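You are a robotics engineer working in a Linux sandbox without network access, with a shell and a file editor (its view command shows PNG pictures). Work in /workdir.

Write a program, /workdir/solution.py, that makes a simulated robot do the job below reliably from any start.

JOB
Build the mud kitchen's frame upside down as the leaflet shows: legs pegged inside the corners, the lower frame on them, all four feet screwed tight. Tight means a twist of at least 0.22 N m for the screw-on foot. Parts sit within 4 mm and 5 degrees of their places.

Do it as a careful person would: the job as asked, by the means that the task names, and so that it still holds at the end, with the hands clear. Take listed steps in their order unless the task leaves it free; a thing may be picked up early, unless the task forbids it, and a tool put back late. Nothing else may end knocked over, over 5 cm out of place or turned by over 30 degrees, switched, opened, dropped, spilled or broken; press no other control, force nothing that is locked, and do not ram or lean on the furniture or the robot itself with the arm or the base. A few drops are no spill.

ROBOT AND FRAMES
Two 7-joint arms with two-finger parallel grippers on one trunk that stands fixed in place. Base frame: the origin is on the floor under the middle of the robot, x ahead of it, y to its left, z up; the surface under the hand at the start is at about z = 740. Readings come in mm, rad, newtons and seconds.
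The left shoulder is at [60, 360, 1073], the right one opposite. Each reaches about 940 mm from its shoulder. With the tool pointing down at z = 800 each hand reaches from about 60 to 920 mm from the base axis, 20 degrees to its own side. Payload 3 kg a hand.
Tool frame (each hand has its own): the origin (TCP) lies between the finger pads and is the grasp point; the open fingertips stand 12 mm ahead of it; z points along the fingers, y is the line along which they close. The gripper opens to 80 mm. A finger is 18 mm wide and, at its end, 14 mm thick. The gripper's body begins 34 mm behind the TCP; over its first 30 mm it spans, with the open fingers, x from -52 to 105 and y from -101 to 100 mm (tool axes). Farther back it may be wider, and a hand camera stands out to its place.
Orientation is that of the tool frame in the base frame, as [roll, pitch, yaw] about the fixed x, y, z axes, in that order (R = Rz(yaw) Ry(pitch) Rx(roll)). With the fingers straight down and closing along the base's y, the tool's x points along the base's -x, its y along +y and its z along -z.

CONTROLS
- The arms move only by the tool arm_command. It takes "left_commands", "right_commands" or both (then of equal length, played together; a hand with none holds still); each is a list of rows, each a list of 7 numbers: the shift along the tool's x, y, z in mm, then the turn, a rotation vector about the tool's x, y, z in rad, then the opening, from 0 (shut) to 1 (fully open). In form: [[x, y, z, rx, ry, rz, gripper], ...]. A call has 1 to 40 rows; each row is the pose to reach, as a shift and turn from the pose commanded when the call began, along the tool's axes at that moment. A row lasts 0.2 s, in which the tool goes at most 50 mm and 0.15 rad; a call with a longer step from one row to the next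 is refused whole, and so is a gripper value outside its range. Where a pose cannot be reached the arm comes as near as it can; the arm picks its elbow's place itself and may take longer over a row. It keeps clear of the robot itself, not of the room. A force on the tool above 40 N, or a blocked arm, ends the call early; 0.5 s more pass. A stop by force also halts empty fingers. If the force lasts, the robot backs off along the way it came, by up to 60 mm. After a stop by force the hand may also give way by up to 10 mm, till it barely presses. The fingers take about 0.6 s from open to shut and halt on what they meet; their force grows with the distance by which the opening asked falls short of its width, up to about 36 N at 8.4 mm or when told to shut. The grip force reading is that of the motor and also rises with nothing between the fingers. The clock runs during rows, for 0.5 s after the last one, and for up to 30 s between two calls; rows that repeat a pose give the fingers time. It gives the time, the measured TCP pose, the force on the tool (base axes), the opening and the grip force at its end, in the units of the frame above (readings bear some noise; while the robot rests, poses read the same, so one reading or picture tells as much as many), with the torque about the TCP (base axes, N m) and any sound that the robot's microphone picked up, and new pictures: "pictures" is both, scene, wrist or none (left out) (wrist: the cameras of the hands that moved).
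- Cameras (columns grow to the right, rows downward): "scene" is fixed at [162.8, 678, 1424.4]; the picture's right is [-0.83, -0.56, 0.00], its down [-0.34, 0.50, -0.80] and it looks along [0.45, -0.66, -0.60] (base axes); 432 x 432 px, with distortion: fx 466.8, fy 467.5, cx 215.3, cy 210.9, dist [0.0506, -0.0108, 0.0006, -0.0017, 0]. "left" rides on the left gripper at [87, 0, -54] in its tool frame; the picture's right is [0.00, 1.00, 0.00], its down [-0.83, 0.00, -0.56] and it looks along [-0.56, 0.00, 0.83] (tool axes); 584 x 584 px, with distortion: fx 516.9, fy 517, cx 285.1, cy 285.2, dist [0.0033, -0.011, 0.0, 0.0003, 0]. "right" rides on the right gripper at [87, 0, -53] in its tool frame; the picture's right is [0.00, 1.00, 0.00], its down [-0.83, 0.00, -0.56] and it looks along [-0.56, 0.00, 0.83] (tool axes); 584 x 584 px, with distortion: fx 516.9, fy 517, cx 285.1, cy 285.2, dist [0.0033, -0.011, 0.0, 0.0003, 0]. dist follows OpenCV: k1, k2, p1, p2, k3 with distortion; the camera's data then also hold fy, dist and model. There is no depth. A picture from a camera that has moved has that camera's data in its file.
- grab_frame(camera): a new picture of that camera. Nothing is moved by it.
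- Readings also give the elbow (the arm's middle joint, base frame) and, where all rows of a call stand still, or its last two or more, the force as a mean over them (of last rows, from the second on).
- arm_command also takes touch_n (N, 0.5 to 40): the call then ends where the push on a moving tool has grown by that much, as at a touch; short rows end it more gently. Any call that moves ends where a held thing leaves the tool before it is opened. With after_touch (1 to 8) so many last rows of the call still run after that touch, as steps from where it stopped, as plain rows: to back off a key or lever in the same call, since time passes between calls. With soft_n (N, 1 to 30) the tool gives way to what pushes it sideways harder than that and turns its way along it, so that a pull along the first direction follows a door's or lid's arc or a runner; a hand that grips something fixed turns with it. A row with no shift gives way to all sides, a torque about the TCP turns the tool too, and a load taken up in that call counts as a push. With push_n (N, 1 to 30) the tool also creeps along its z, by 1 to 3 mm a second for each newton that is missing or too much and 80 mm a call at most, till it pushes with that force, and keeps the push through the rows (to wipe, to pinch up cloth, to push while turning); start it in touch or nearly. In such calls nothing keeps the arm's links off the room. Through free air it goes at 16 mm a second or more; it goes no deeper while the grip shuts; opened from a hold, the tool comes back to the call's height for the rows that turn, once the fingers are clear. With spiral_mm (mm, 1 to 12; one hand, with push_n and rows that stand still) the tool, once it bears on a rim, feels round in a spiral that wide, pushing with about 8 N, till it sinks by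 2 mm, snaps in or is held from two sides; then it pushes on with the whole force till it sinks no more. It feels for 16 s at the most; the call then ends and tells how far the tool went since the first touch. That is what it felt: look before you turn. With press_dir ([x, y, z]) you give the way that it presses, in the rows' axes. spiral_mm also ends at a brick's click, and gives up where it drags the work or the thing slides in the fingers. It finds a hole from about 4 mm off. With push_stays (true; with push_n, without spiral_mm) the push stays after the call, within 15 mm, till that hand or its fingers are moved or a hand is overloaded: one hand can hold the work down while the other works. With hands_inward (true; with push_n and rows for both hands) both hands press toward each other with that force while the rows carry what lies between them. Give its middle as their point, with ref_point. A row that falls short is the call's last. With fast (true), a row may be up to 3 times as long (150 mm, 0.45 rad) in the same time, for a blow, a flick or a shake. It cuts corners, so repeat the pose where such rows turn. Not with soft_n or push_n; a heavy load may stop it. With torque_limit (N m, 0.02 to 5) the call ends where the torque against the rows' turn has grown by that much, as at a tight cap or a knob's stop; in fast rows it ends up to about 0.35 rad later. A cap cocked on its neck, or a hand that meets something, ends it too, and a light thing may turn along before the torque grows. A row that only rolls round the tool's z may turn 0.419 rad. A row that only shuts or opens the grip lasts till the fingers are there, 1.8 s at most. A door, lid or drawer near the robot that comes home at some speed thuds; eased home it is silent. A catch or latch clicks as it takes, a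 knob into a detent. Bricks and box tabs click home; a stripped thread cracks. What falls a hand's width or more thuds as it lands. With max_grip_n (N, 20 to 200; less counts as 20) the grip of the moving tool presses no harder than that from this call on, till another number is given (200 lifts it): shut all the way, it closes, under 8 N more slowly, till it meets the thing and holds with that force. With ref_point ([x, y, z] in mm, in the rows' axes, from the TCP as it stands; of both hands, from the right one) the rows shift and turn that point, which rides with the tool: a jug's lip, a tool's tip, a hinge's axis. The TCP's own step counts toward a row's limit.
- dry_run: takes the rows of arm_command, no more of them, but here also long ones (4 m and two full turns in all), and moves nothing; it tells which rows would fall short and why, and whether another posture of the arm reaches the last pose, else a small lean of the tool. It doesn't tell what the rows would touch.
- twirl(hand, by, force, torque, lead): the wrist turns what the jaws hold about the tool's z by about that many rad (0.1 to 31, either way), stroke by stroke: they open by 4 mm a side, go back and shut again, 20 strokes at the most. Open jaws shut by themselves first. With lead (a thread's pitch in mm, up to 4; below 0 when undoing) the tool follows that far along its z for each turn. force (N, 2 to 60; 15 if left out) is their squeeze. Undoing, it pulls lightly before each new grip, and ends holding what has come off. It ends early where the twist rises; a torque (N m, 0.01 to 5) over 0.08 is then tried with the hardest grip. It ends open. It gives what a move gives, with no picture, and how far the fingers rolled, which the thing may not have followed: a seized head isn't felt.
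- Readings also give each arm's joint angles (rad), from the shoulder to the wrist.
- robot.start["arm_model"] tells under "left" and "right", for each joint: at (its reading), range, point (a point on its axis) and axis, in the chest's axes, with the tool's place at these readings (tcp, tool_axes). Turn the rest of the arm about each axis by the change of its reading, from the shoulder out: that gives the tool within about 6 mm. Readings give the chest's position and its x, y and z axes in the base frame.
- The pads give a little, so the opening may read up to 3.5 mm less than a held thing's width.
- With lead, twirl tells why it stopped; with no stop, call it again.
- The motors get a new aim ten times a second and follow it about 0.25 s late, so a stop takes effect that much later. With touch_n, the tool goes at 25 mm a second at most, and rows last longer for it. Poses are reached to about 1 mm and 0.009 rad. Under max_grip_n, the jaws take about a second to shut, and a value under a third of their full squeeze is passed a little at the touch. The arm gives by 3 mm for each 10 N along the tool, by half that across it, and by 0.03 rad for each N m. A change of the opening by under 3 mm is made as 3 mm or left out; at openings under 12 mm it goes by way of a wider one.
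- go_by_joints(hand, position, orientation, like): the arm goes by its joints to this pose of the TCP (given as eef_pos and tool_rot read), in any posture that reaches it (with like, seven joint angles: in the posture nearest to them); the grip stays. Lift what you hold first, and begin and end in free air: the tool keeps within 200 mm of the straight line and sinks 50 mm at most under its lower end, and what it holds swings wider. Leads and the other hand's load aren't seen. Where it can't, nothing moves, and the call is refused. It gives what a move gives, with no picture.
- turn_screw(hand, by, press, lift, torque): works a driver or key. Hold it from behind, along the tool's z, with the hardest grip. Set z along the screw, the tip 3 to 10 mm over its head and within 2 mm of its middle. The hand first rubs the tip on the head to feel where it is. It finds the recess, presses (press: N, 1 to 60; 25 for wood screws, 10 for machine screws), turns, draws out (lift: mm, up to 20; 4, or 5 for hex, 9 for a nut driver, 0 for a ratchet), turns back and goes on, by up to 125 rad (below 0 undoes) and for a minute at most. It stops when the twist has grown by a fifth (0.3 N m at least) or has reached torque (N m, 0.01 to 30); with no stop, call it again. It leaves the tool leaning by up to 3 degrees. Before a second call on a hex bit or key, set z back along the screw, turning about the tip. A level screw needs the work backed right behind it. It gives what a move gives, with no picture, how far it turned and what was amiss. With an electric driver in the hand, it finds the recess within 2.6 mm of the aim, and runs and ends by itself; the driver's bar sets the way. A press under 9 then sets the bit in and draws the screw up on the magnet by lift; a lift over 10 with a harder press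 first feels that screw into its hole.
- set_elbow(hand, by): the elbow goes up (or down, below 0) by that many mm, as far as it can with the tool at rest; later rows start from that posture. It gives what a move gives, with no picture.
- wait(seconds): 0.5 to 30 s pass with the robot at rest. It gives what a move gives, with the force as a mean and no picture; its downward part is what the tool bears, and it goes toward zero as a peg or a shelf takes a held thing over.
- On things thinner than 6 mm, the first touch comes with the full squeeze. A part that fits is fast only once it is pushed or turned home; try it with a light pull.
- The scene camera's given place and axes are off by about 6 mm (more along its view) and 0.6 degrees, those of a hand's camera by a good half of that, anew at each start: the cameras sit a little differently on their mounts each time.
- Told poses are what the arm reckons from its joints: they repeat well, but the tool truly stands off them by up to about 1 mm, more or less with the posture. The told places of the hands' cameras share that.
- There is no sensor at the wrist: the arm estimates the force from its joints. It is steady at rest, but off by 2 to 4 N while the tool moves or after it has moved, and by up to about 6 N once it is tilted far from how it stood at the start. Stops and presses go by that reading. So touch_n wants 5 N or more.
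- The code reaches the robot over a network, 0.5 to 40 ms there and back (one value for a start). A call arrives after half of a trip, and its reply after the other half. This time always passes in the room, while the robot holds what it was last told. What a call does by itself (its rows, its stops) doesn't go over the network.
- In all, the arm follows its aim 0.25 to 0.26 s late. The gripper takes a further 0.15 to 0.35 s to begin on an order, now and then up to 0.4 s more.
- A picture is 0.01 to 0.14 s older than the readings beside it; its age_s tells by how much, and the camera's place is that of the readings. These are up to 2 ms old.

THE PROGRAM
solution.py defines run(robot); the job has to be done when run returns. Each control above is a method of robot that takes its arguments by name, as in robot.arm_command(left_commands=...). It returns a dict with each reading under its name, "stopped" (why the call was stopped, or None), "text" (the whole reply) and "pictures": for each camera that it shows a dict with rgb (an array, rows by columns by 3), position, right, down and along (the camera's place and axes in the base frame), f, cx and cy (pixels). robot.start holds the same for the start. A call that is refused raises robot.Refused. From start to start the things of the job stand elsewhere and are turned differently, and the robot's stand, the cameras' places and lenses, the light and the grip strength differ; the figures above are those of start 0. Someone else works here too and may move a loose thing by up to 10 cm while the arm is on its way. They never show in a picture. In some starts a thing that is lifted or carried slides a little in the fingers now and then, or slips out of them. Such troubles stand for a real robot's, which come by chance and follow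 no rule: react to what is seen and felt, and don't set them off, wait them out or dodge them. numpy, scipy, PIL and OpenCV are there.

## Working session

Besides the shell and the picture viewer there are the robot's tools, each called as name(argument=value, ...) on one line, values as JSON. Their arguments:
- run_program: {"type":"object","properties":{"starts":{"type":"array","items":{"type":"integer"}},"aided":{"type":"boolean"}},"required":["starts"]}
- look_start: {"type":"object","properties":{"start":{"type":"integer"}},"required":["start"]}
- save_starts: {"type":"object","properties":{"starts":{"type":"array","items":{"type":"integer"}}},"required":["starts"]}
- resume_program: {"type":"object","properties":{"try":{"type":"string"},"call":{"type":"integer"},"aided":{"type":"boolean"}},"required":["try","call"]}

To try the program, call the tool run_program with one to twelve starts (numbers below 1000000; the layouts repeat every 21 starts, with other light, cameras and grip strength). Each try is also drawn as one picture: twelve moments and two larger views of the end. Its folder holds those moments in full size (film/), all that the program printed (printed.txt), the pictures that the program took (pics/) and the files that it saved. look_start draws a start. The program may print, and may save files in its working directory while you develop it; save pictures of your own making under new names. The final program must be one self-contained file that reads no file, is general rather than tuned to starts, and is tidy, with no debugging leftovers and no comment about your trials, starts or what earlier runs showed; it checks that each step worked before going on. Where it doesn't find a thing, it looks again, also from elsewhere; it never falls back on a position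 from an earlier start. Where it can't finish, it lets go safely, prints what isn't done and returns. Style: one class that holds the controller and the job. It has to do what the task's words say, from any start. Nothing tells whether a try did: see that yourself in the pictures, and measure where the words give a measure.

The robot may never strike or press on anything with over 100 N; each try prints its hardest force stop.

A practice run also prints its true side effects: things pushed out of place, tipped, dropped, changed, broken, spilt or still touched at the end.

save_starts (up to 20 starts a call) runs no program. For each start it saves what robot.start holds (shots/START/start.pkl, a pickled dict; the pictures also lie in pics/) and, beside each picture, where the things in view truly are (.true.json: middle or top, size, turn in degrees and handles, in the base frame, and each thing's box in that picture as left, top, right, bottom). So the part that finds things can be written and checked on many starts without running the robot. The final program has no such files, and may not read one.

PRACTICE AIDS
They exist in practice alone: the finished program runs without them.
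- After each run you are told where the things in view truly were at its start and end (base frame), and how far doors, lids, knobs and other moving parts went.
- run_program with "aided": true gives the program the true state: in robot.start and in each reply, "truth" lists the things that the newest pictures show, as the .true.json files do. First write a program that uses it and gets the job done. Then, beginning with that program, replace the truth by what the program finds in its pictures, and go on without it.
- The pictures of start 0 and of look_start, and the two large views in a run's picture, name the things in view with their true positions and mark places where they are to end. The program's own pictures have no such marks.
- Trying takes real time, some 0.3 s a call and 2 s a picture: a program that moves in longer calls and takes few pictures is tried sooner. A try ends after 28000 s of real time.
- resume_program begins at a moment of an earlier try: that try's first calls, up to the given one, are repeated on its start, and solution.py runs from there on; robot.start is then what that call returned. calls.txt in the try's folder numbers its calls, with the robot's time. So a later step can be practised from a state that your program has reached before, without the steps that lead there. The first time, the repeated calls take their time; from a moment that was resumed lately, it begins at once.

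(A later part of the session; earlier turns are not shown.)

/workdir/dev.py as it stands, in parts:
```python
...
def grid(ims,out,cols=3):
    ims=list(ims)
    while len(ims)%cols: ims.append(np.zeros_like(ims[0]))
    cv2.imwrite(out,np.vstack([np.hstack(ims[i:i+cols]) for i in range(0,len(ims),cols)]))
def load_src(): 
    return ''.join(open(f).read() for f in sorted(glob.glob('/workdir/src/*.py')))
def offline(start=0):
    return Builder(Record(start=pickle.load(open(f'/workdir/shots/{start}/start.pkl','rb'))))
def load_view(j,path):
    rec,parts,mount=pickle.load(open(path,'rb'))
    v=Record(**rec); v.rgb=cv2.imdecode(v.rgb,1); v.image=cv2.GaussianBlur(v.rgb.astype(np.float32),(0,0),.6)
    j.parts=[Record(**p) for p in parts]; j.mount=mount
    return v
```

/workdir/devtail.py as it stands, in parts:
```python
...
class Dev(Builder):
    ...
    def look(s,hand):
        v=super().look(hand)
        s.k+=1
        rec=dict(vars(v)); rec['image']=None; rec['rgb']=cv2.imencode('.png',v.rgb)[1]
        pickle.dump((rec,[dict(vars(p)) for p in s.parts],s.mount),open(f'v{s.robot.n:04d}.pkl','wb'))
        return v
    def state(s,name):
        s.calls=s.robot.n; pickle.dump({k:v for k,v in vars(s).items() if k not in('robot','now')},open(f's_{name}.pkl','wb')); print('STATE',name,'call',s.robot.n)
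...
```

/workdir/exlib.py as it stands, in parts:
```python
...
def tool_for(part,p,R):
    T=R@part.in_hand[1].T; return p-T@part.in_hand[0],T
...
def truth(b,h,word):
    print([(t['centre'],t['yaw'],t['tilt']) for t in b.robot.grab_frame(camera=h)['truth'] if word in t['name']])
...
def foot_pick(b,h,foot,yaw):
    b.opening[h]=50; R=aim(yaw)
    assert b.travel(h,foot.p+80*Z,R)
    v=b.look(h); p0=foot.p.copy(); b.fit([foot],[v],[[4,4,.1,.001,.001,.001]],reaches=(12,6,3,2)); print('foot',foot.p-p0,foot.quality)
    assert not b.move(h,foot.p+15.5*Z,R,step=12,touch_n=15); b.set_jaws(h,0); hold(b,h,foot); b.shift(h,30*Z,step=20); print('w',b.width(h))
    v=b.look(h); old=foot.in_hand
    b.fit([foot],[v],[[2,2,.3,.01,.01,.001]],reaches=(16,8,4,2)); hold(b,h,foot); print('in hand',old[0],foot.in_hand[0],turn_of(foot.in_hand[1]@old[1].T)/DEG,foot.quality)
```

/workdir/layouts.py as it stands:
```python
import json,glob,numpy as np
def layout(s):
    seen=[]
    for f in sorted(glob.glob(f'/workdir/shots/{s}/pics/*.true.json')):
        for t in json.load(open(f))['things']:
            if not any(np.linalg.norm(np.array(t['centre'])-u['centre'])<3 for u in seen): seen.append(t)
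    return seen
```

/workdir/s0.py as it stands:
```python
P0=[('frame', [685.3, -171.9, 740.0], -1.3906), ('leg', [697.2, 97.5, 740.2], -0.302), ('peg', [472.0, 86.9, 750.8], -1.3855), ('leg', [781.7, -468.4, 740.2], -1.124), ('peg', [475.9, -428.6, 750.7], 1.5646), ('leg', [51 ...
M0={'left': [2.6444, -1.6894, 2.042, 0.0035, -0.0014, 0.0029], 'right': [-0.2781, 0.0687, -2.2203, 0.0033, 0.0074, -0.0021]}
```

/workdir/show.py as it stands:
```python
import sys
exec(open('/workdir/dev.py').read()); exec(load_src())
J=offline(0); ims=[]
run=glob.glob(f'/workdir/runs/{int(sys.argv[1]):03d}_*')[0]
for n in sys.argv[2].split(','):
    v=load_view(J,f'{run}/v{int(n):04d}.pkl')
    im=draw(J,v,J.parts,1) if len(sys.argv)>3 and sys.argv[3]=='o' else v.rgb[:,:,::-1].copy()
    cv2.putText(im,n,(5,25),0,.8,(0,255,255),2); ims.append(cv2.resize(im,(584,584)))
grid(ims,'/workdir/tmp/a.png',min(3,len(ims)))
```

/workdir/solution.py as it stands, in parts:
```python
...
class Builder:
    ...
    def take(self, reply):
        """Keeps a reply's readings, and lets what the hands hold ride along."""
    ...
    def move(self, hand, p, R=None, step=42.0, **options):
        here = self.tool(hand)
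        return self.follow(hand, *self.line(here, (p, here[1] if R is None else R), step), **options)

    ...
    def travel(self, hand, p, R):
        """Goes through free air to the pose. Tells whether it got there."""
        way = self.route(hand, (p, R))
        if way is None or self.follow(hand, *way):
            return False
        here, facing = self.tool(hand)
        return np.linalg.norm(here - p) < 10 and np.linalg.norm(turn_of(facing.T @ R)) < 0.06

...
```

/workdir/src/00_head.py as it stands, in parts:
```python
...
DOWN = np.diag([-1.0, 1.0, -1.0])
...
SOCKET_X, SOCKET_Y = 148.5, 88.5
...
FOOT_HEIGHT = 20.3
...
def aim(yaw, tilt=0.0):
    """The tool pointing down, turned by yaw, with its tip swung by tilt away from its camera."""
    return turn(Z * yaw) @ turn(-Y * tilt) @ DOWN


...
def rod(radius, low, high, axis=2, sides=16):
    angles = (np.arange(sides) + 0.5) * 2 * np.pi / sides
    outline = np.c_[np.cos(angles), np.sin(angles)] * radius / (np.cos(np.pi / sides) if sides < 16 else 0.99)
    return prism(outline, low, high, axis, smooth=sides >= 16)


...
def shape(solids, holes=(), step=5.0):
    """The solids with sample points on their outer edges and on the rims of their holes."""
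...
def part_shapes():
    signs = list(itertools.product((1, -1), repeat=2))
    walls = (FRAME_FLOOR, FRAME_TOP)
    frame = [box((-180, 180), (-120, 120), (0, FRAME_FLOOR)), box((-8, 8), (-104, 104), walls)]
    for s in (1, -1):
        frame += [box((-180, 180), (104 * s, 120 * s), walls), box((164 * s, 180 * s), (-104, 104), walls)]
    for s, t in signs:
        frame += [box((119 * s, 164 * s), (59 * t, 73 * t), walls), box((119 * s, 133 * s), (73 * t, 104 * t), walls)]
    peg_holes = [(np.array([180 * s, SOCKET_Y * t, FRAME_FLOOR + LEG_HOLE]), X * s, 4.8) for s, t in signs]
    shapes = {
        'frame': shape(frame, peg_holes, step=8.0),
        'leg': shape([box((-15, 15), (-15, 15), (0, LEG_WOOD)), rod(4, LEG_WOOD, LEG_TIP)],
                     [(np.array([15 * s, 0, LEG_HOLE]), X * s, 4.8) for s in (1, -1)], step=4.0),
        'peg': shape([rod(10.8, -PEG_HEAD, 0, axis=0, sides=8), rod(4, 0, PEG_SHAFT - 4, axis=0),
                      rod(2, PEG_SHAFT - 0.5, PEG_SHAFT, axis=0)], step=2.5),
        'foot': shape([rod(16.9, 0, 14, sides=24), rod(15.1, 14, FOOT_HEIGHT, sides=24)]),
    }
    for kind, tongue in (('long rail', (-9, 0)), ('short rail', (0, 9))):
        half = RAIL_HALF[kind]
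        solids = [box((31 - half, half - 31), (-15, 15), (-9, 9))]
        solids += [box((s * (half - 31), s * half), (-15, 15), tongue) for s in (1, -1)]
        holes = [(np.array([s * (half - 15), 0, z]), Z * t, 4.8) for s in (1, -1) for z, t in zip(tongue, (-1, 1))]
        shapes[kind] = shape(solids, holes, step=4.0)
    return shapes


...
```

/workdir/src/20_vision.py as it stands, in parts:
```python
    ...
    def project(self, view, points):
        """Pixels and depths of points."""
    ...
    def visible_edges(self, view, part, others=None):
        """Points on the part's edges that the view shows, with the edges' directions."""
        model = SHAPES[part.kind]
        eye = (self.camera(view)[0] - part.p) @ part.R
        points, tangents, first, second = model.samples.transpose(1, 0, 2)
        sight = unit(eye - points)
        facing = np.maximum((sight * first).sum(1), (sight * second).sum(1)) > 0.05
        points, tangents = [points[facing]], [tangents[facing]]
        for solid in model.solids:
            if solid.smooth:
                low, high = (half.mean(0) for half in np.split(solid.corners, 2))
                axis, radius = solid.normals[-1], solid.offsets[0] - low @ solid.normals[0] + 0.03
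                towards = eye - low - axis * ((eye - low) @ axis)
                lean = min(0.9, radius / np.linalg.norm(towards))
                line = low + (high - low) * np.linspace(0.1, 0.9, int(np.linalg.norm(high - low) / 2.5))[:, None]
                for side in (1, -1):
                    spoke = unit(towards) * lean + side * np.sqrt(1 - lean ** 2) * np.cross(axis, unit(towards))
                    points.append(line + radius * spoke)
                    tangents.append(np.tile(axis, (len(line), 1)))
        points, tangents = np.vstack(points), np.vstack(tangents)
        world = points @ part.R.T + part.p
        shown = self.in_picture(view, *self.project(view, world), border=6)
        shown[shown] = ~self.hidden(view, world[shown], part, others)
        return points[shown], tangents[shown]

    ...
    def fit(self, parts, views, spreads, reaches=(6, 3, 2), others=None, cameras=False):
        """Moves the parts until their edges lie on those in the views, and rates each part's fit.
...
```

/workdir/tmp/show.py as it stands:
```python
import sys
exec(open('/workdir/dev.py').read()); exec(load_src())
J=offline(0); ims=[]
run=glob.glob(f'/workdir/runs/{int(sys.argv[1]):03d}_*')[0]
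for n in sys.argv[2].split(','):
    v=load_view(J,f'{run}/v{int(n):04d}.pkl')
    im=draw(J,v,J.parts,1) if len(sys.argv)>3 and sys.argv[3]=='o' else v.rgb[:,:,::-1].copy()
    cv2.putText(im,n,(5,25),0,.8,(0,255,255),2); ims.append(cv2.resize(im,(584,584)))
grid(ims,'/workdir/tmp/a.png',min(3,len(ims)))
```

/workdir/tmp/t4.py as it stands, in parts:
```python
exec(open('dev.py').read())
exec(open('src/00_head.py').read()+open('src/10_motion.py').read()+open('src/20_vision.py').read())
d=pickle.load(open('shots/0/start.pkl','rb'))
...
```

resume_program(try="012_start0", call=75, aided=true)

```text
start 0: the program ran to its end; ended at 212 s after 74 calls; force stops 0; side effects: fr foot0 is still touched; picture: runs/013_start0/film.png
truly, at the start (base frame, mm): upturned top frame middle [685.0, -171.0, 773.0], turned -80.0 degrees; pine leg middle [697.0, 98.0, 839.0], turned -18.0 degrees; red locking peg middle [474.0, 74.0, 751.0], turned -4.0 degrees; pine leg middle [781.0, -468.0, 839.0], turned -64.0 degrees; red locking peg middle [475.0, -414.0, 751.0], turned -15.0 degrees; pine leg middle [510.0, -527.0, 839.0], turned -164.0 degrees; red locking peg middle [499.0, -314.0, 751.0], turned -13.0 degrees; pine leg middle [545.0, 367.0, 839.0], turned -10.0 degrees; red locking peg middle [536.0, 115.0, 751.0], turned -11.0 degrees; long lower rail middle [639.0, 277.0, 749.0], turned 0.0 degrees; short lower rail middle [536.0, 217.0, 749.0], turned -176.0 degrees; long lower rail middle [594.0, -588.0, 749.0], turned 0.0 degrees; short lower rail middle [582.0, -675.0, 749.0], turned 2.0 degrees; screw-on foot middle [784.0, 143.0, 750.0], turned -59.0 degrees; screw-on foot middle [655.0, -490.0, 750.0], turned 143.0 degrees;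 screw-on foot middle [486.0, -231.0, 750.0], turned -150.0 degrees
truly, at the end (base frame, mm): upturned top frame middle [684.0, -172.0, 773.0], turned -80.0 degrees; pine leg middle [745.0, -9.0, 849.0], turned -80.0 degrees; red locking peg middle [474.0, 74.0, 751.0], turned -4.0 degrees; pine leg middle [798.0, -301.0, 849.0], turned -80.0 degrees; red locking peg middle [475.0, -414.0, 751.0], turned -15.0 degrees; pine leg middle [624.0, -333.0, 849.0], turned 100.0 degrees; red locking peg middle [499.0, -314.0, 751.0], turned -13.0 degrees; red locking peg middle [536.0, 115.0, 751.0], turned -11.0 degrees; long lower rail middle [597.0, -188.0, 929.0], turned -80.0 degrees; long lower rail middle [772.0, -154.0, 929.0], turned 100.0 degrees; short lower rail middle [710.0, -317.0, 929.0], turned 11.0 degrees; screw-on foot middle [784.0, 144.0, 781.0], turned -58.0 degrees; screw-on foot middle [655.0, -490.0, 750.0], turned 143.0 degrees; screw-on foot middle [486.0, -231.0, 750.0], turned -150.0 degrees; screw-on foot middle [675.0, 393.0, 750.0], turned 50.0 degrees; leaflet middle [962.0, -92.0, 873.0], turned -90.0 degrees
0.51] [ 0.5  -4.52  0.1 ] 0.9705882352941176
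   #96 139s arm_c r n14 p[771.9, -156.0, 934.9] F[0.5, 0.3, 2.5] T[-0.24, -0.01, 0.02] w29.7 {'touch_n': 5}  
   seen 189.54713277552946 [ 0.02 -1.81 -0.45] [ 0.47 -1.03  0.17] 1.0
rail [ 0.2  -0.14 -0.  ] 0.8529411764705882 174 [0.18 0.08]
rail near [-2.44 -1.27 -0.07] 0.9090909090909091 100 [0.36 0.04]
in hand [ 0.51 -0.65  6.2 ] [ 0.51 -0.14  6.61] [ 0.   -0.65  0.12] 0.7941176470588235
   #110 159s arm_c r n14 p[712.5, -320.2, 942.4] F[-0.3, 1.2, 0.1] T[0.02, -0.15, 0.03] w29.4 {'touch_n': 5} stopped in row 13 (right hand): the force on the tool changed by as mu 
   seen 195.80233662873286 [-0.01 -0.07 -0.41] [0.02 0.84 0.07] 0.8529411764705882
rail [-0.58  0.52  0.02] 0.8088235294117647 165 [0.18 0.08]
rail near [ 0.49 -1.91  0.04] 0.97 97 [0.4  0.04]
in hand [-0.13  0.84  5.69] [-0.13  1.04  5.83] [-0.01 -0.18 -0.19] 1.0
   #126 185s arm_c l n14 p[658.8, -29.0, 953.0] F[-1.4, 0.8, -0.7] T[-0.04, 0.18, 0.04] w29.4 {'touch_n': 5} stopped in row 10 (left hand): the force on the tool changed by as muc 
   seen 207.17895320127866 [ 0.   -1.15 -0.  ] [ 0.27 -1.43  0.03] 0.9705882352941176
   #129 188s arm_c l n14 p[655.4, -30.1, 954.2] F[-1.4, 1.1, 0.0] T[0.09, 0.16, -0.09] w29.4 {'touch_n': 5} stopped in row 9 (left hand): the force on the tool changed by as much 
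   seen 208.38003262939492 [ 0.01 -0.97 -0.13] [ 0.24 -1.15  0.01] 0.9705882352941176
   #132 192s arm_c l n14 p[660.3, -29.2, 952.1] F[-1.8, 0.6, -1.4] T[0.17, 0.08, 0.03] w29.4 {'touch_n': 5} stopped in row 10 (left hand): the force on the tool changed by as muc 
   seen 206.27921569525392 [ 0.   -0.74 -0.05] [ 0.18 -1.46  0.02] 0.9411764705882353
   #135 196s arm_c l n14 p[657.4, -27.7, 945.3] F[0.3, 0.8, 0.5] T[0.16, 0.2, -0.1] w29.4 {'touch_n': 5} stopped in row 12 (left hand): the force on the tool changed by as muc 
   seen 199.47423860960384 [ 0.01 -1.06 -0.2 ] [ 0.27 -1.33 -0.05] 0.8823529411764706
   #138 200s arm_c l n14 p[658.6, -32.2, 955.2] F[-0.5, 2.0, -0.2] T[0.09, 0.17, -0.15] w29.4 {'touch_n': 5} stopped in row 9 (left hand): the force on the tool changed by as much 
   seen 209.38124621292445 [-0.   -0.71  0.07] [ 0.16 -1.04 -0.19] 0.9117647058823529
STATE rails call 141
foot [ 1.   -0.6   0.01] 0.5892857142857143
   #146 210s arm_c l n6 p[786.0, 143.2, 755.4] F[0.0, 0.7, 0.0] T[-0.05, 0.2, 0.06] w50.1 {'touch_n': 15}  
w 32.5
in hand [ 0.12 -0.96 14.79] [ 1.83  0.38 14.68] [-0.15  0.47  0.  ] 0.6666666666666666
STATE foot call 149
```

```bash
cd /workdir && cut -c1-130 $(ls -d runs/*|tail -1)/printed.txt | head -12; ls runs/013_start0 | tr '\n' ' '; python3 show.py 13 111,139,143,145,149,114 o
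```

```text
   #78 114s arm_c l n14 p[597.2, -190.2, 934.5] F[-1.4, 0.3, 0.5] T[0.23, 0.11, -0.03] w29.7 {'touch_n': 5} stopped in row 14 (lef
   seen 188.78478920864302 [-0.    0.44 -0.02] [-0.1  -0.06  0.08] 0.9705882352941176
rail [-0.5  -0.13  0.02] 0.9174311926605505 200 [0.17 0.12]
rail near [ 0.08  0.   -0.06] 1.0 90 [5.   0.05]
in hand [0.38 0.25 4.89] [0.37 0.12 5.36] [-0.01 -0.4  -0.09] 1.0
   #93 135s arm_c r n14 p[772.5, -157.8, 948.7] F[0.2, 0.4, 1.0] T[0.05, 0.07, 0.06] w29.7 {'touch_n': 5} stopped in row 11 (right
   seen 203.3388401213092 [ 0.05 -1.64 -0.51] [ 0.5  -4.52  0.1 ] 0.9705882352941176
   #96 139s arm_c r n14 p[771.9, -156.0, 934.9] F[0.5, 0.3, 2.5] T[-0.24, -0.01, 0.02] w29.7 {'touch_n': 5}  
   seen 189.54713277552946 [ 0.02 -1.81 -0.45] [ 0.47 -1.03  0.17] 1.0
rail [ 0.2  -0.14 -0.  ] 0.8529411764705882 174 [0.18 0.08]
rail near [-2.44 -1.27 -0.07] 0.9090909090909091 100 [0.36 0.04]
in hand [ 0.51 -0.65  6.2 ] [ 0.51 -0.14  6.61] [ 0.   -0.65  0.12] 0.7941176470588235
calls.txt film film.png pics printed.txt s_foot.pkl s_rails.pkl solution.py v0079.pkl v0084.pkl v0086.pkl v0090.pkl v0094.pkl v0097.pkl v0101.pkl v0103.pkl v0107.pkl v0111.pkl v0116.pkl v0118.pkl v0122.pkl v0127.pkl v0130.pkl v0133.pkl v0136.pkl v0139.pkl v0143.pkl v0145.pkl v0149.pkl Traceback (most recent call last):
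  File "/workdir/show.py", line 6, in <module>
    v=load_view(J,f'{run}/v{int(n):04d}.pkl')
  File "<string>", line 23, in load_view
FileNotFoundError: [Errno 2] No such file or directory: '/workdir/runs/013_start0/v0114.pkl'
```

View /workdir/tmp/a.png

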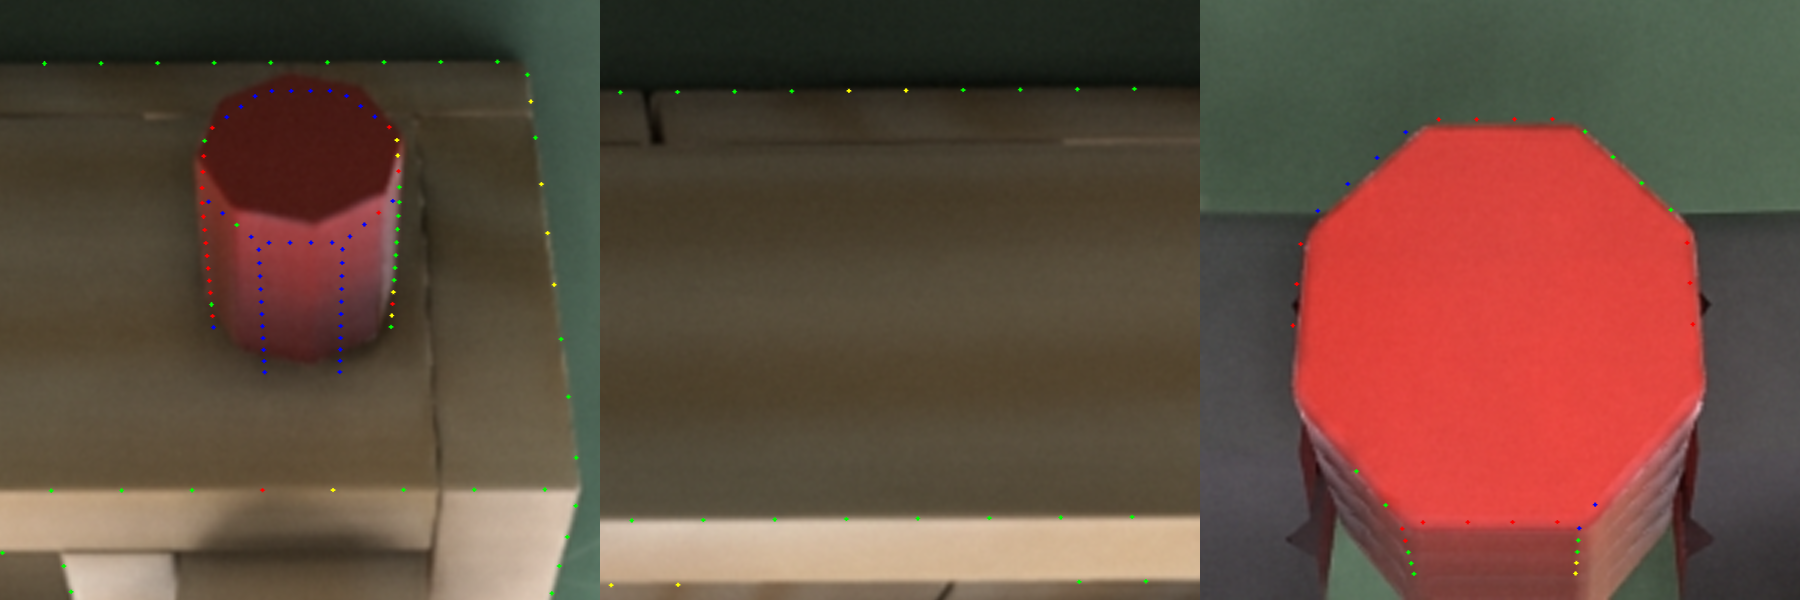

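```bash
cd /workdir && python3 show.py 13 103,111,139,143,145,149 o
```

```text
(no output)
```

View /workdir/tmp/a.png

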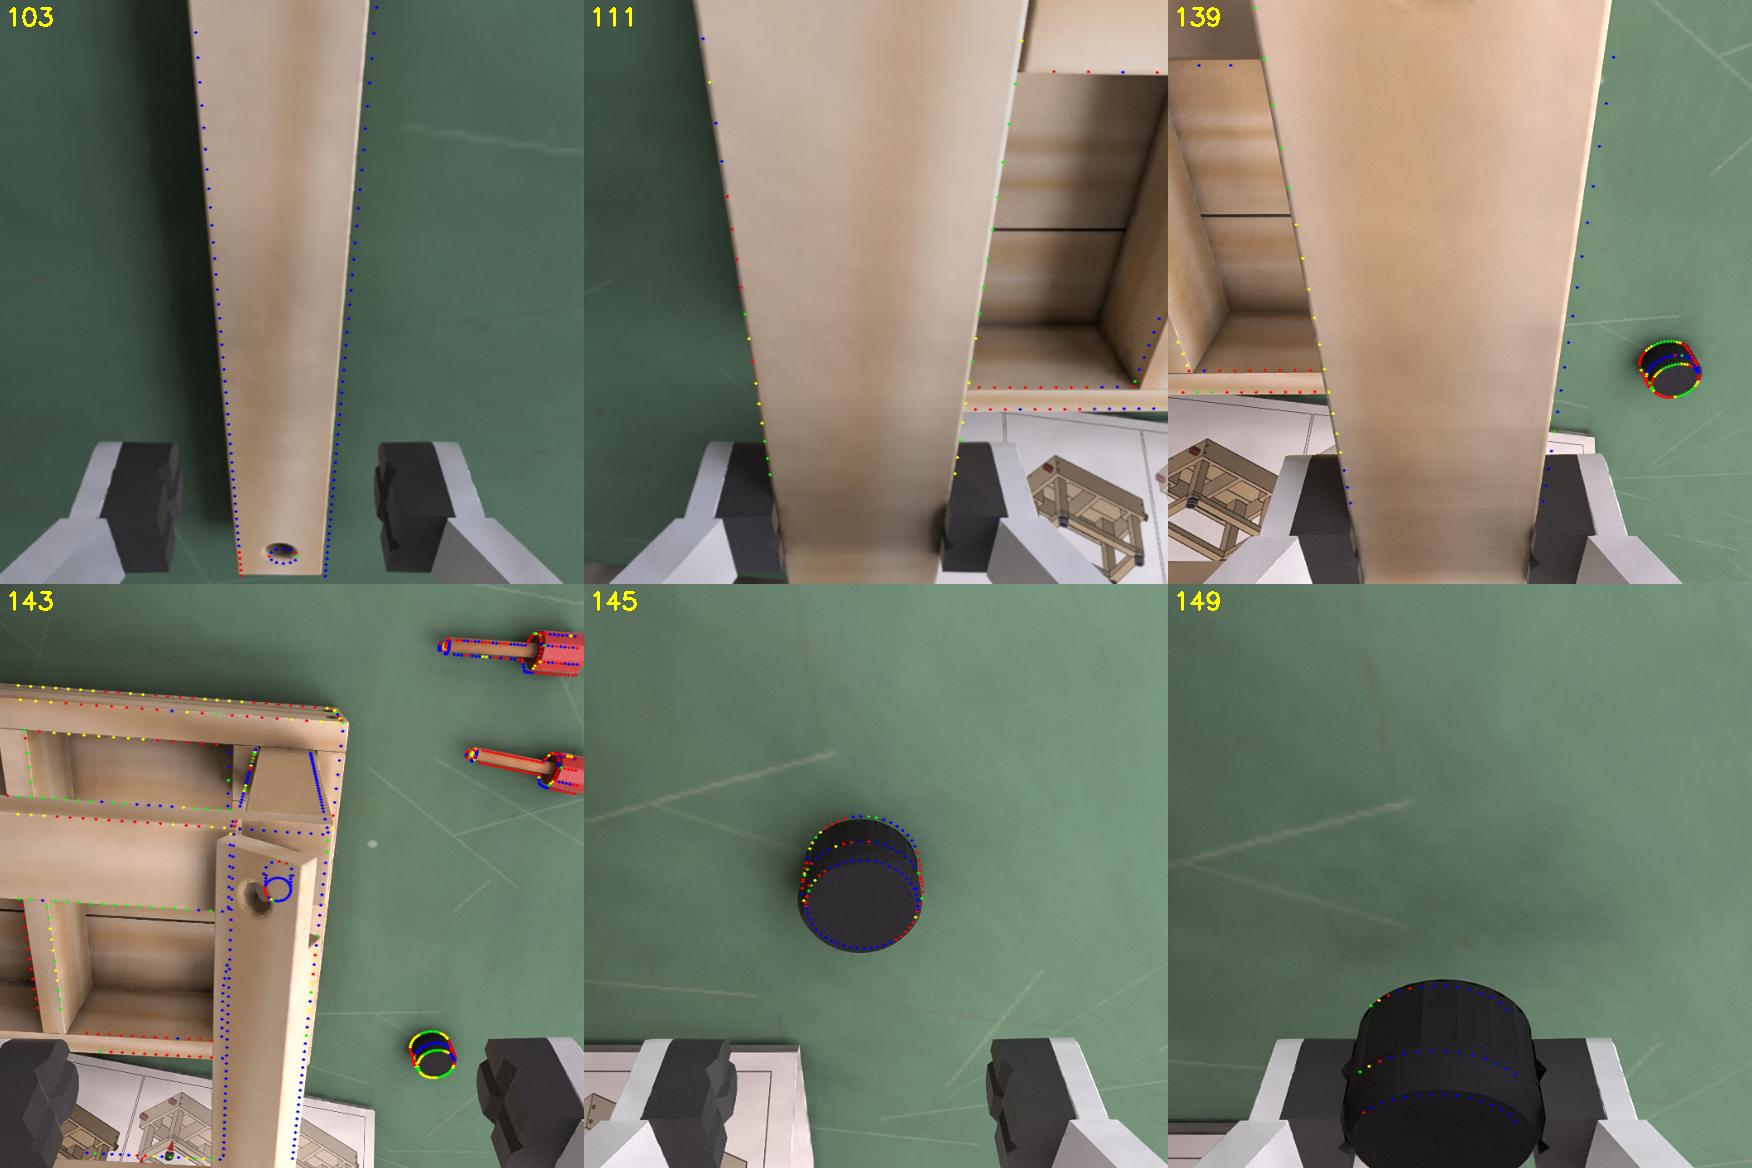

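```bash
cd /workdir && cat > tmp/t8.py <<'E'
exec(open('dev.py').read()); exec(load_src())
from scipy.optimize import least_squares
J=offline(0); ims=[]; D=[]
for f,i in (('013_start0/v0145',13),('007_start0/v0075',14),('007_start0/v0084',14),('008_start0/v0007',13),('013_start0/v0143',13)):
    v=load_view(J,f'runs/{f}.pkl'); foot=J.parts[i]
    c=J.project(v,foot.p[None]+10*Z); r=int(24*517/c[1][0]); c=c[0][0].astype(int)
    g=np.pad(v.rgb,((200,200),(200,200),(0,0)))[c[1]+200-r:c[1]+200+r,c[0]+200-r:c[0]+200+r]
    ims.append(cv2.resize((np.clip(g/110,0,1)**.6*255).astype(np.uint8)[:,:,::-1],(380,380),interpolation=cv2.INTER_CUBIC))
    im=v.image; gr=im[...,1]-(im[...,0]+im[...,2])/2
    big=cv2.resize(gr,None,fx=4,fy=4,interpolation=cv2.INTER_CUBIC); loc=np.median(gr[max(0,c[1]-r):c[1]+r,c[0]-r-3])
    lab,n=ndimage.label(big<loc*.4); m=lab==lab[c[1]*4+8,c[0]*4]
    ct=max(cv2.findContours(m.astype(np.uint8),0,1)[0],key=len)[::8,0]; ct=(ct+.5)/4-.5; ct=ct[(ct>3).all(1)]
    D.append((v,foot.p.copy(),ct,dict(J.mount)))
grid(ims,'tmp/a.png',5)
a=np.arange(48)*np.pi/24
def res(x):
    out=[]
    for k,(v,p,ct,m) in enumerate(D):
        J.mount=m; q=np.r_[p[:2]+x[5+2*k:7+2*k],740]
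        P=np.vstack([q+np.c_[r*np.cos(a),r*np.sin(a),np.full(48,z)] for r,z in ((x[0],0),(x[1],x[2]),(x[3],x[4]))])
        px,d=J.project(v,P); h=cv2.convexHull(px.astype(np.float32))
        out+=[cv2.pointPolygonTest(h,(float(u),float(w)),True)*d.mean()/517 for u,w in ct]
    return np.array(out)
r=least_squares(res,np.r_[16.9,17,15,15,20,np.zeros(10)],diff_step=None,x_scale=1,loss='soft_l1',f_scale=.2,jac=lambda x:np.array([(res(x+e*.03)-res(x-e*.03))/.06 for e in np.eye(15)]).T); print(r.x,np.std(r.fun))
E
python3 tmp/t8.py
```

```text
[16.93 16.86 18.17 13.55 22.65  1.34 -0.78  0.2   1.34  0.06  0.92 -1.31  0.02 -0.94  0.39] 0.2737052254776924
```

View /workdir/tmp/a.png

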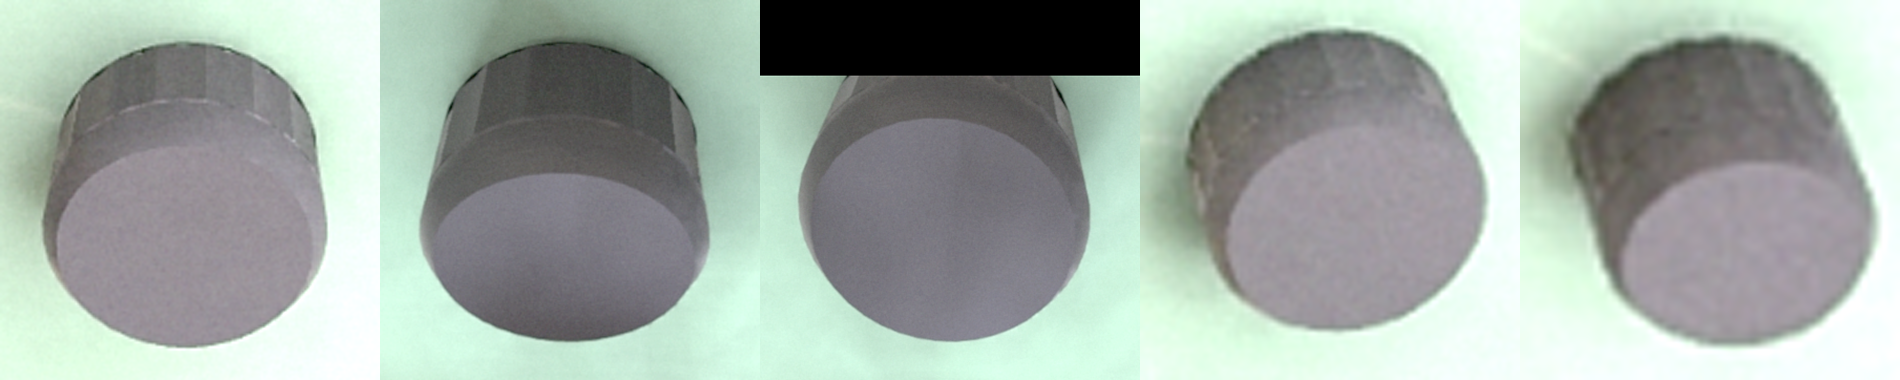

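```bash
cd /workdir && python3 - <<'E'
from layouts import *
print({t['name']:t['size'] for s in range(20) for t in layout(s)})
s=open('src/00_head.py').read()
s=s.replace("'foot': shape([rod(16.9, 0, 14, sides=24), rod(15.1, 14, FOOT_HEIGHT, sides=24)]),","'foot': shape([rod(16.9, 0, 17, sides=24), rod(15, 17, FOOT_HEIGHT, sides=24)]),")
open('src/00_head.py','w').write(s)
s=open('src/20_vision.py').read()
s=s.replace("""        facing = np.maximum((sight * first).sum(1), (sight * second).sum(1)) > 0.05
""","""        faces = np.array([(sight * first).sum(1), (sight * second).sum(1)])
        facing = faces.max(0) > 0.05
        if part.kind == 'foot':
            facing &= faces.min(0) < 0
""")
open('src/20_vision.py','w').write(s)
E
cat > ex9.py <<'E'
def run(robot):
    b=Dev(robot,'/workdir/runs/013_start0/s_rails.pkl'); fr=b.parts[0]; b.robot.verbose=True
    assert b.travel('left',np.array([450,400,1100.]),DOWN)
    h='right'; foot=b.parts[14]
    foot_pick(b,h,foot,0)
    leg=min((l for l in b.parts if l.kind=='leg'),key=lambda l:np.linalg.norm(l.p-fr.p-fr.R@[SOCKET_X,-SOCKET_Y,0]))
    R=aim(0); tip=lambda: leg.p+199*leg.R[:,2]
    def at(d): return tool_for(foot,tip()+d,R@foot.in_hand[1])
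    assert b.travel(h,*at(np.array([50,0,25.])))
    v=b.look(h); p0=tip(); b.fit([leg],[v],[[2,2,.1,.001,.001,.001]],reaches=(16,8,4,2)); print('stud',tip()-p0,leg.quality,leg.support)
    b.move(h,*at(5*Z),step=20); b.look(h)
    b.state('over')
    b.move(h,*at(-11*Z),step=2,touch_n=5); print('foot',foot.p-tip()); b.look(h); truth(b,h,'foot')
    for k in range(3):
        r=b.robot.twirl(hand=h,by=12.,lead=1.25,force=20,torque=.3); b.take(r); print(r['text'][-700:] if k==0 else ''); print('foot',foot.p-tip())
        b.look(h); truth(b,h,'foot')
        if r['stopped']: break
E
cat src/*.py devtail.py s0.py exlib.py ex9.py > solution.py
```

```text
{'upturned top frame': [360.0, 240.0, 66.0], 'pine leg': [30.0, 30.0, 199.0], 'red locking peg': [22.0, 22.0, 83.0], 'long lower rail': [327.0, 30.0, 18.0], 'short lower rail': [207.0, 30.0, 18.0], 'screw-on foot': [34.0, 34.0, 21.0]}
```

resume_program(try="013_start0", call=141, aided=true)

```text
start 0: the program crashed; ended at 212 s after 4 calls; force stops 0; side effects: fr short1 is still touched; picture: runs/014_start0/film.png
truly, at the start (base frame, mm): upturned top frame middle [685.0, -171.0, 773.0], turned -80.0 degrees; pine leg middle [697.0, 98.0, 839.0], turned -18.0 degrees; red locking peg middle [474.0, 74.0, 751.0], turned -4.0 degrees; pine leg middle [781.0, -468.0, 839.0], turned -64.0 degrees; red locking peg middle [475.0, -414.0, 751.0], turned -15.0 degrees; pine leg middle [510.0, -527.0, 839.0], turned -164.0 degrees; red locking peg middle [499.0, -314.0, 751.0], turned -13.0 degrees; pine leg middle [545.0, 367.0, 839.0], turned -10.0 degrees; red locking peg middle [536.0, 115.0, 751.0], turned -11.0 degrees; long lower rail middle [639.0, 277.0, 749.0], turned 0.0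 degrees; short lower rail middle [536.0, 217.0, 749.0], turned -176.0 degrees; long lower rail middle [594.0, -588.0, 749.0], turned 0.0 degrees; short lower rail middle [582.0, -675.0, 749.0], turned 2.0 degrees; screw-on foot middle [784.0, 143.0, 750.0], turned -59.0 degrees; screw-on foot middle [655.0, -490.0, 750.0], turned 143.0 degrees; screw-on foot middle [486.0, -231.0, 750.0], turned -150.0 degrees
truly, at the end (base frame, mm): upturned top frame middle [684.0, -172.0, 773.0], turned -80.0 degrees; red locking peg middle [474.0, 74.0, 751.0], turned -4.0 degrees; pine leg middle [799.0, -301.0, 850.0], turned -80.0 degrees; red locking peg middle [475.0, -414.0, 751.0], turned -15.0 degrees; pine leg middle [625.0, -333.0, 850.0], turned 100.0 degrees; red locking peg middle [499.0, -314.0, 751.0], turned -13.0 degrees; pine leg middle [570.0, -42.0, 850.0], turned -79.0 degrees; red locking peg middle [536.0, 115.0, 751.0], turned -11.0 degrees; long lower rail middle [598.0, -187.0, 929.0], turned -79.0 degrees; short lower rail middle [659.0, -29.0, 946.0], turned 10.0 degrees; short lower rail middle [714.0, -316.0, 930.0], turned 11.0 degrees; screw-on foot middle [784.0, 143.0, 750.0], turned -59.0 degrees; screw-on foot middle [655.0, -490.0, 750.0], turned 143.0 degrees; screw-on foot middle [486.0, -231.0, 750.0], turned -150.0 degrees; screw-on foot middle [675.0, 393.0, 750.0], turned 50.0 degrees
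foot [-1.26  0.65 -0.03] 0.8974358974358975
   #145 212s arm_c r n6 p[659.9, -492.7, 766.3] F[0.7, 0.3, 1.1] T[0.05, 0.03, -0.03] w50.4 {'touch_n': 15} stopped in row 6 (right hand): the arm was blocked (forearm on somethi {'the right forearm leant on something, up to 4': '', 'hardest press of base, trunk or arm so far': '45 N'}
Traceback (most recent call last):
  File "solution.py", line 699, in run
    foot_pick(b,h,foot,0)
    ~~~~~~~~~^^^^^^^^^^^^
  File "solution.py", line 692, in foot_pick
    assert not b.move(h,foot.p+15.5*Z,R,step=12,touch_n=15); b.set_jaws(h,0); hold(b,h,foot); b.shift(h,30*Z,step=20); print('w',b.width(h))
           ^^^^^^^^^^^^^^^^^^^^^^^^^^^^^^^^^^^^^^^^^^^^^^^^
AssertionError
```

```bash
cd /workdir && cut -c1-260 $(ls -d runs/*|tail -1)/printed.txt | head -12; ls $(ls -d runs/*|tail -1) | tr '\n' ' '
```

```text
foot [-1.26  0.65 -0.03] 0.8974358974358975
   #145 212s arm_c r n6 p[659.9, -492.7, 766.3] F[0.7, 0.3, 1.1] T[0.05, 0.03, -0.03] w50.4 {'touch_n': 15} stopped in row 6 (right hand): the arm was blocked (forearm on somethi {'the right forearm leant on something, up to 4': '', 'hardest press of base, tru
Traceback (most recent call last):
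  File "solution.py", line 699, in run
    foot_pick(b,h,foot,0)
    ~~~~~~~~~^^^^^^^^^^^^
  File "solution.py", line 692, in foot_pick
    assert not b.move(h,foot.p+15.5*Z,R,step=12,touch_n=15); b.set_jaws(h,0); hold(b,h,foot); b.shift(h,30*Z,step=20); print('w',b.width(h))
calls.txt film film.png pics printed.txt solution.py v0144.pkl 
```

```bash
cd /workdir && grep -n "145\|forearm" runs/014_start0/calls.txt | tail -3 | cut -c1-400; ls runs/014_start0/film runs/014_start0/pics | tr '\n' ' '
```

```text
145:145 212.0 s arm_command
runs/014_start0/film: 00_105s.png 01_110s.png 02_119s.png 03_126s.png 04_135s.png 05_145s.png 06_164s.png 07_173s.png 08_182s.png 09_192s.png 10_206s.png 11_212s.png  runs/014_start0/pics: 174_right.json 174_right.png 
```

View /workdir/runs/014_start0/film.png

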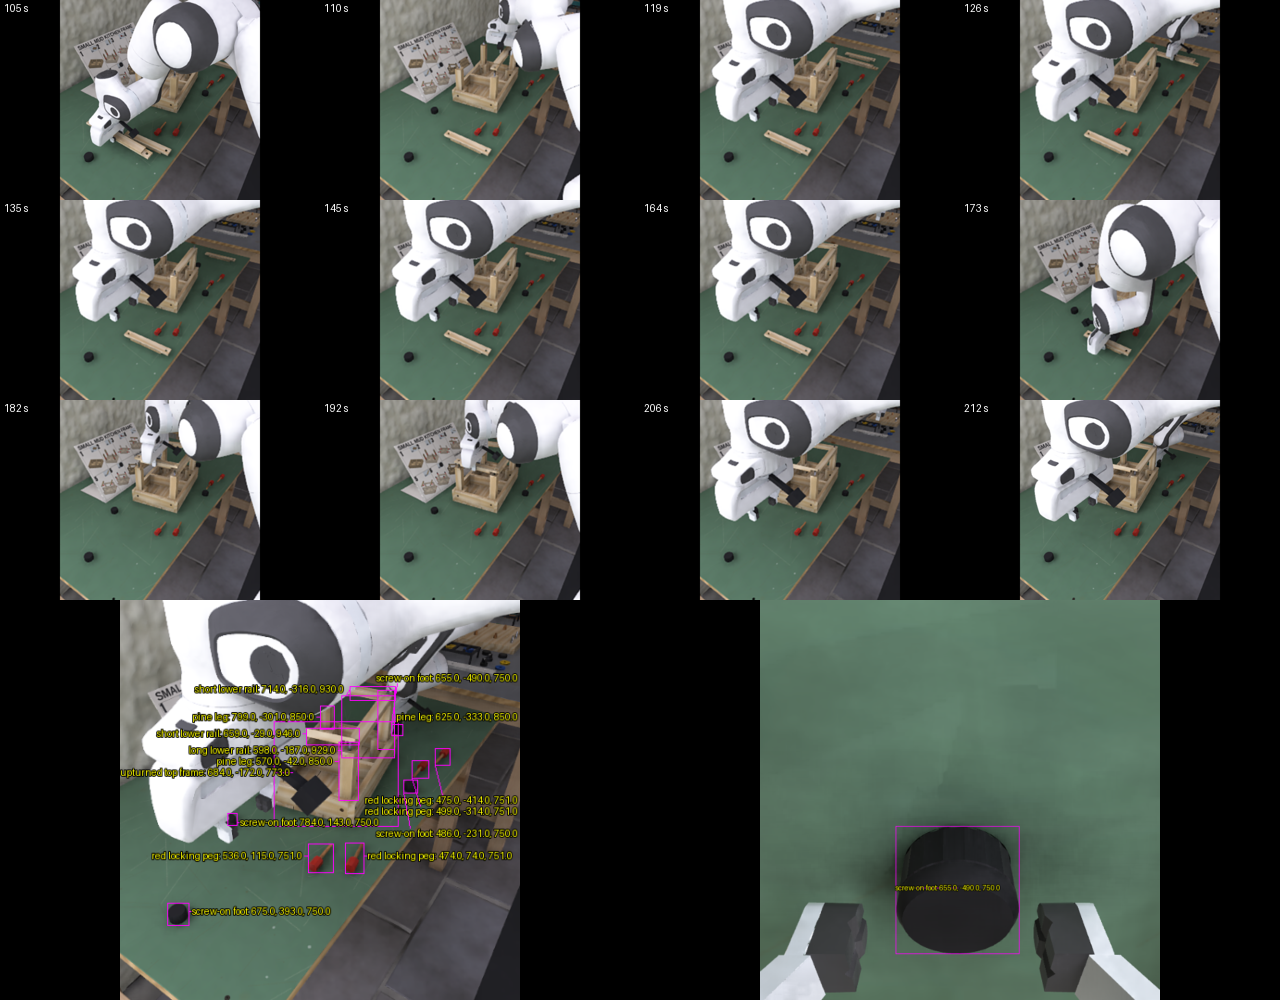

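```bash
cd /workdir && python3 - <<'E'
import pickle,numpy as np,cv2
s=pickle.load(open('shots/0/start.pkl','rb'))
for h in('left','right'):
    a=s['arm_model'][h]; print(h,{k:np.round(v,2).tolist() for k,v in a.items() if k in('axis','point','range')})
ims=[cv2.resize(cv2.imread(f'runs/014_start0/film/{n}.png'),(600,600),interpolation=cv2.INTER_CUBIC) for n in('07_173s','00_105s','11_212s')]
cv2.imwrite('tmp/a.png',np.hstack(ims))
E
```

```text
left {'range': [[-2.86, 2.86], [-1.73, 1.73], [-2.86, 2.86], [0.1, 3.04], [-2.86, 2.86], [-0.58, 3.12], [-3.65, 2.08]], 'point': [[60.0, 360.0, 0.0], [60.0, 360.0, 0.0], [146.9, 309.9, 299.7], [208.5, 261.6, 273.7], [515.6, 24.6, 211.7], [515.6, 24.6, 211.7], [584.7, -29.8, 104.7]], 'axis': [[0.0, 0.0, -1.0], [0.5, 0.87, 0.0], [-0.28, 0.16, -0.95], [0.61, 0.8, -0.04], [-0.73, 0.58, 0.36], [0.62, 0.79, 0.0], [0.0, -0.0, 1.0]]}
right {'range': [[-2.86, 2.86], [-1.73, 1.73], [-2.86, 2.86], [0.1, 3.04], [-2.86, 2.86], [-0.58, 3.12], [-3.65, 2.08]], 'point': [[60.0, -360.0, 0.0], [60.0, -360.0, 0.0], [-111.0, -351.5, 265.6], [-41.8, -354.5, 310.3], [335.6, -371.8, 202.8], [335.6, -371.8, 202.8], [423.4, -375.9, 95.8]], 'axis': [[0.0, 0.0, 1.0], [0.05, 1.0, 0.0], [-0.54, 0.03, 0.84], [0.04, 1.0, -0.0], [0.88, -0.04, -0.47], [0.05, 1.0, 0.0], [-0.0, 0.0, -1.0]]}
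```

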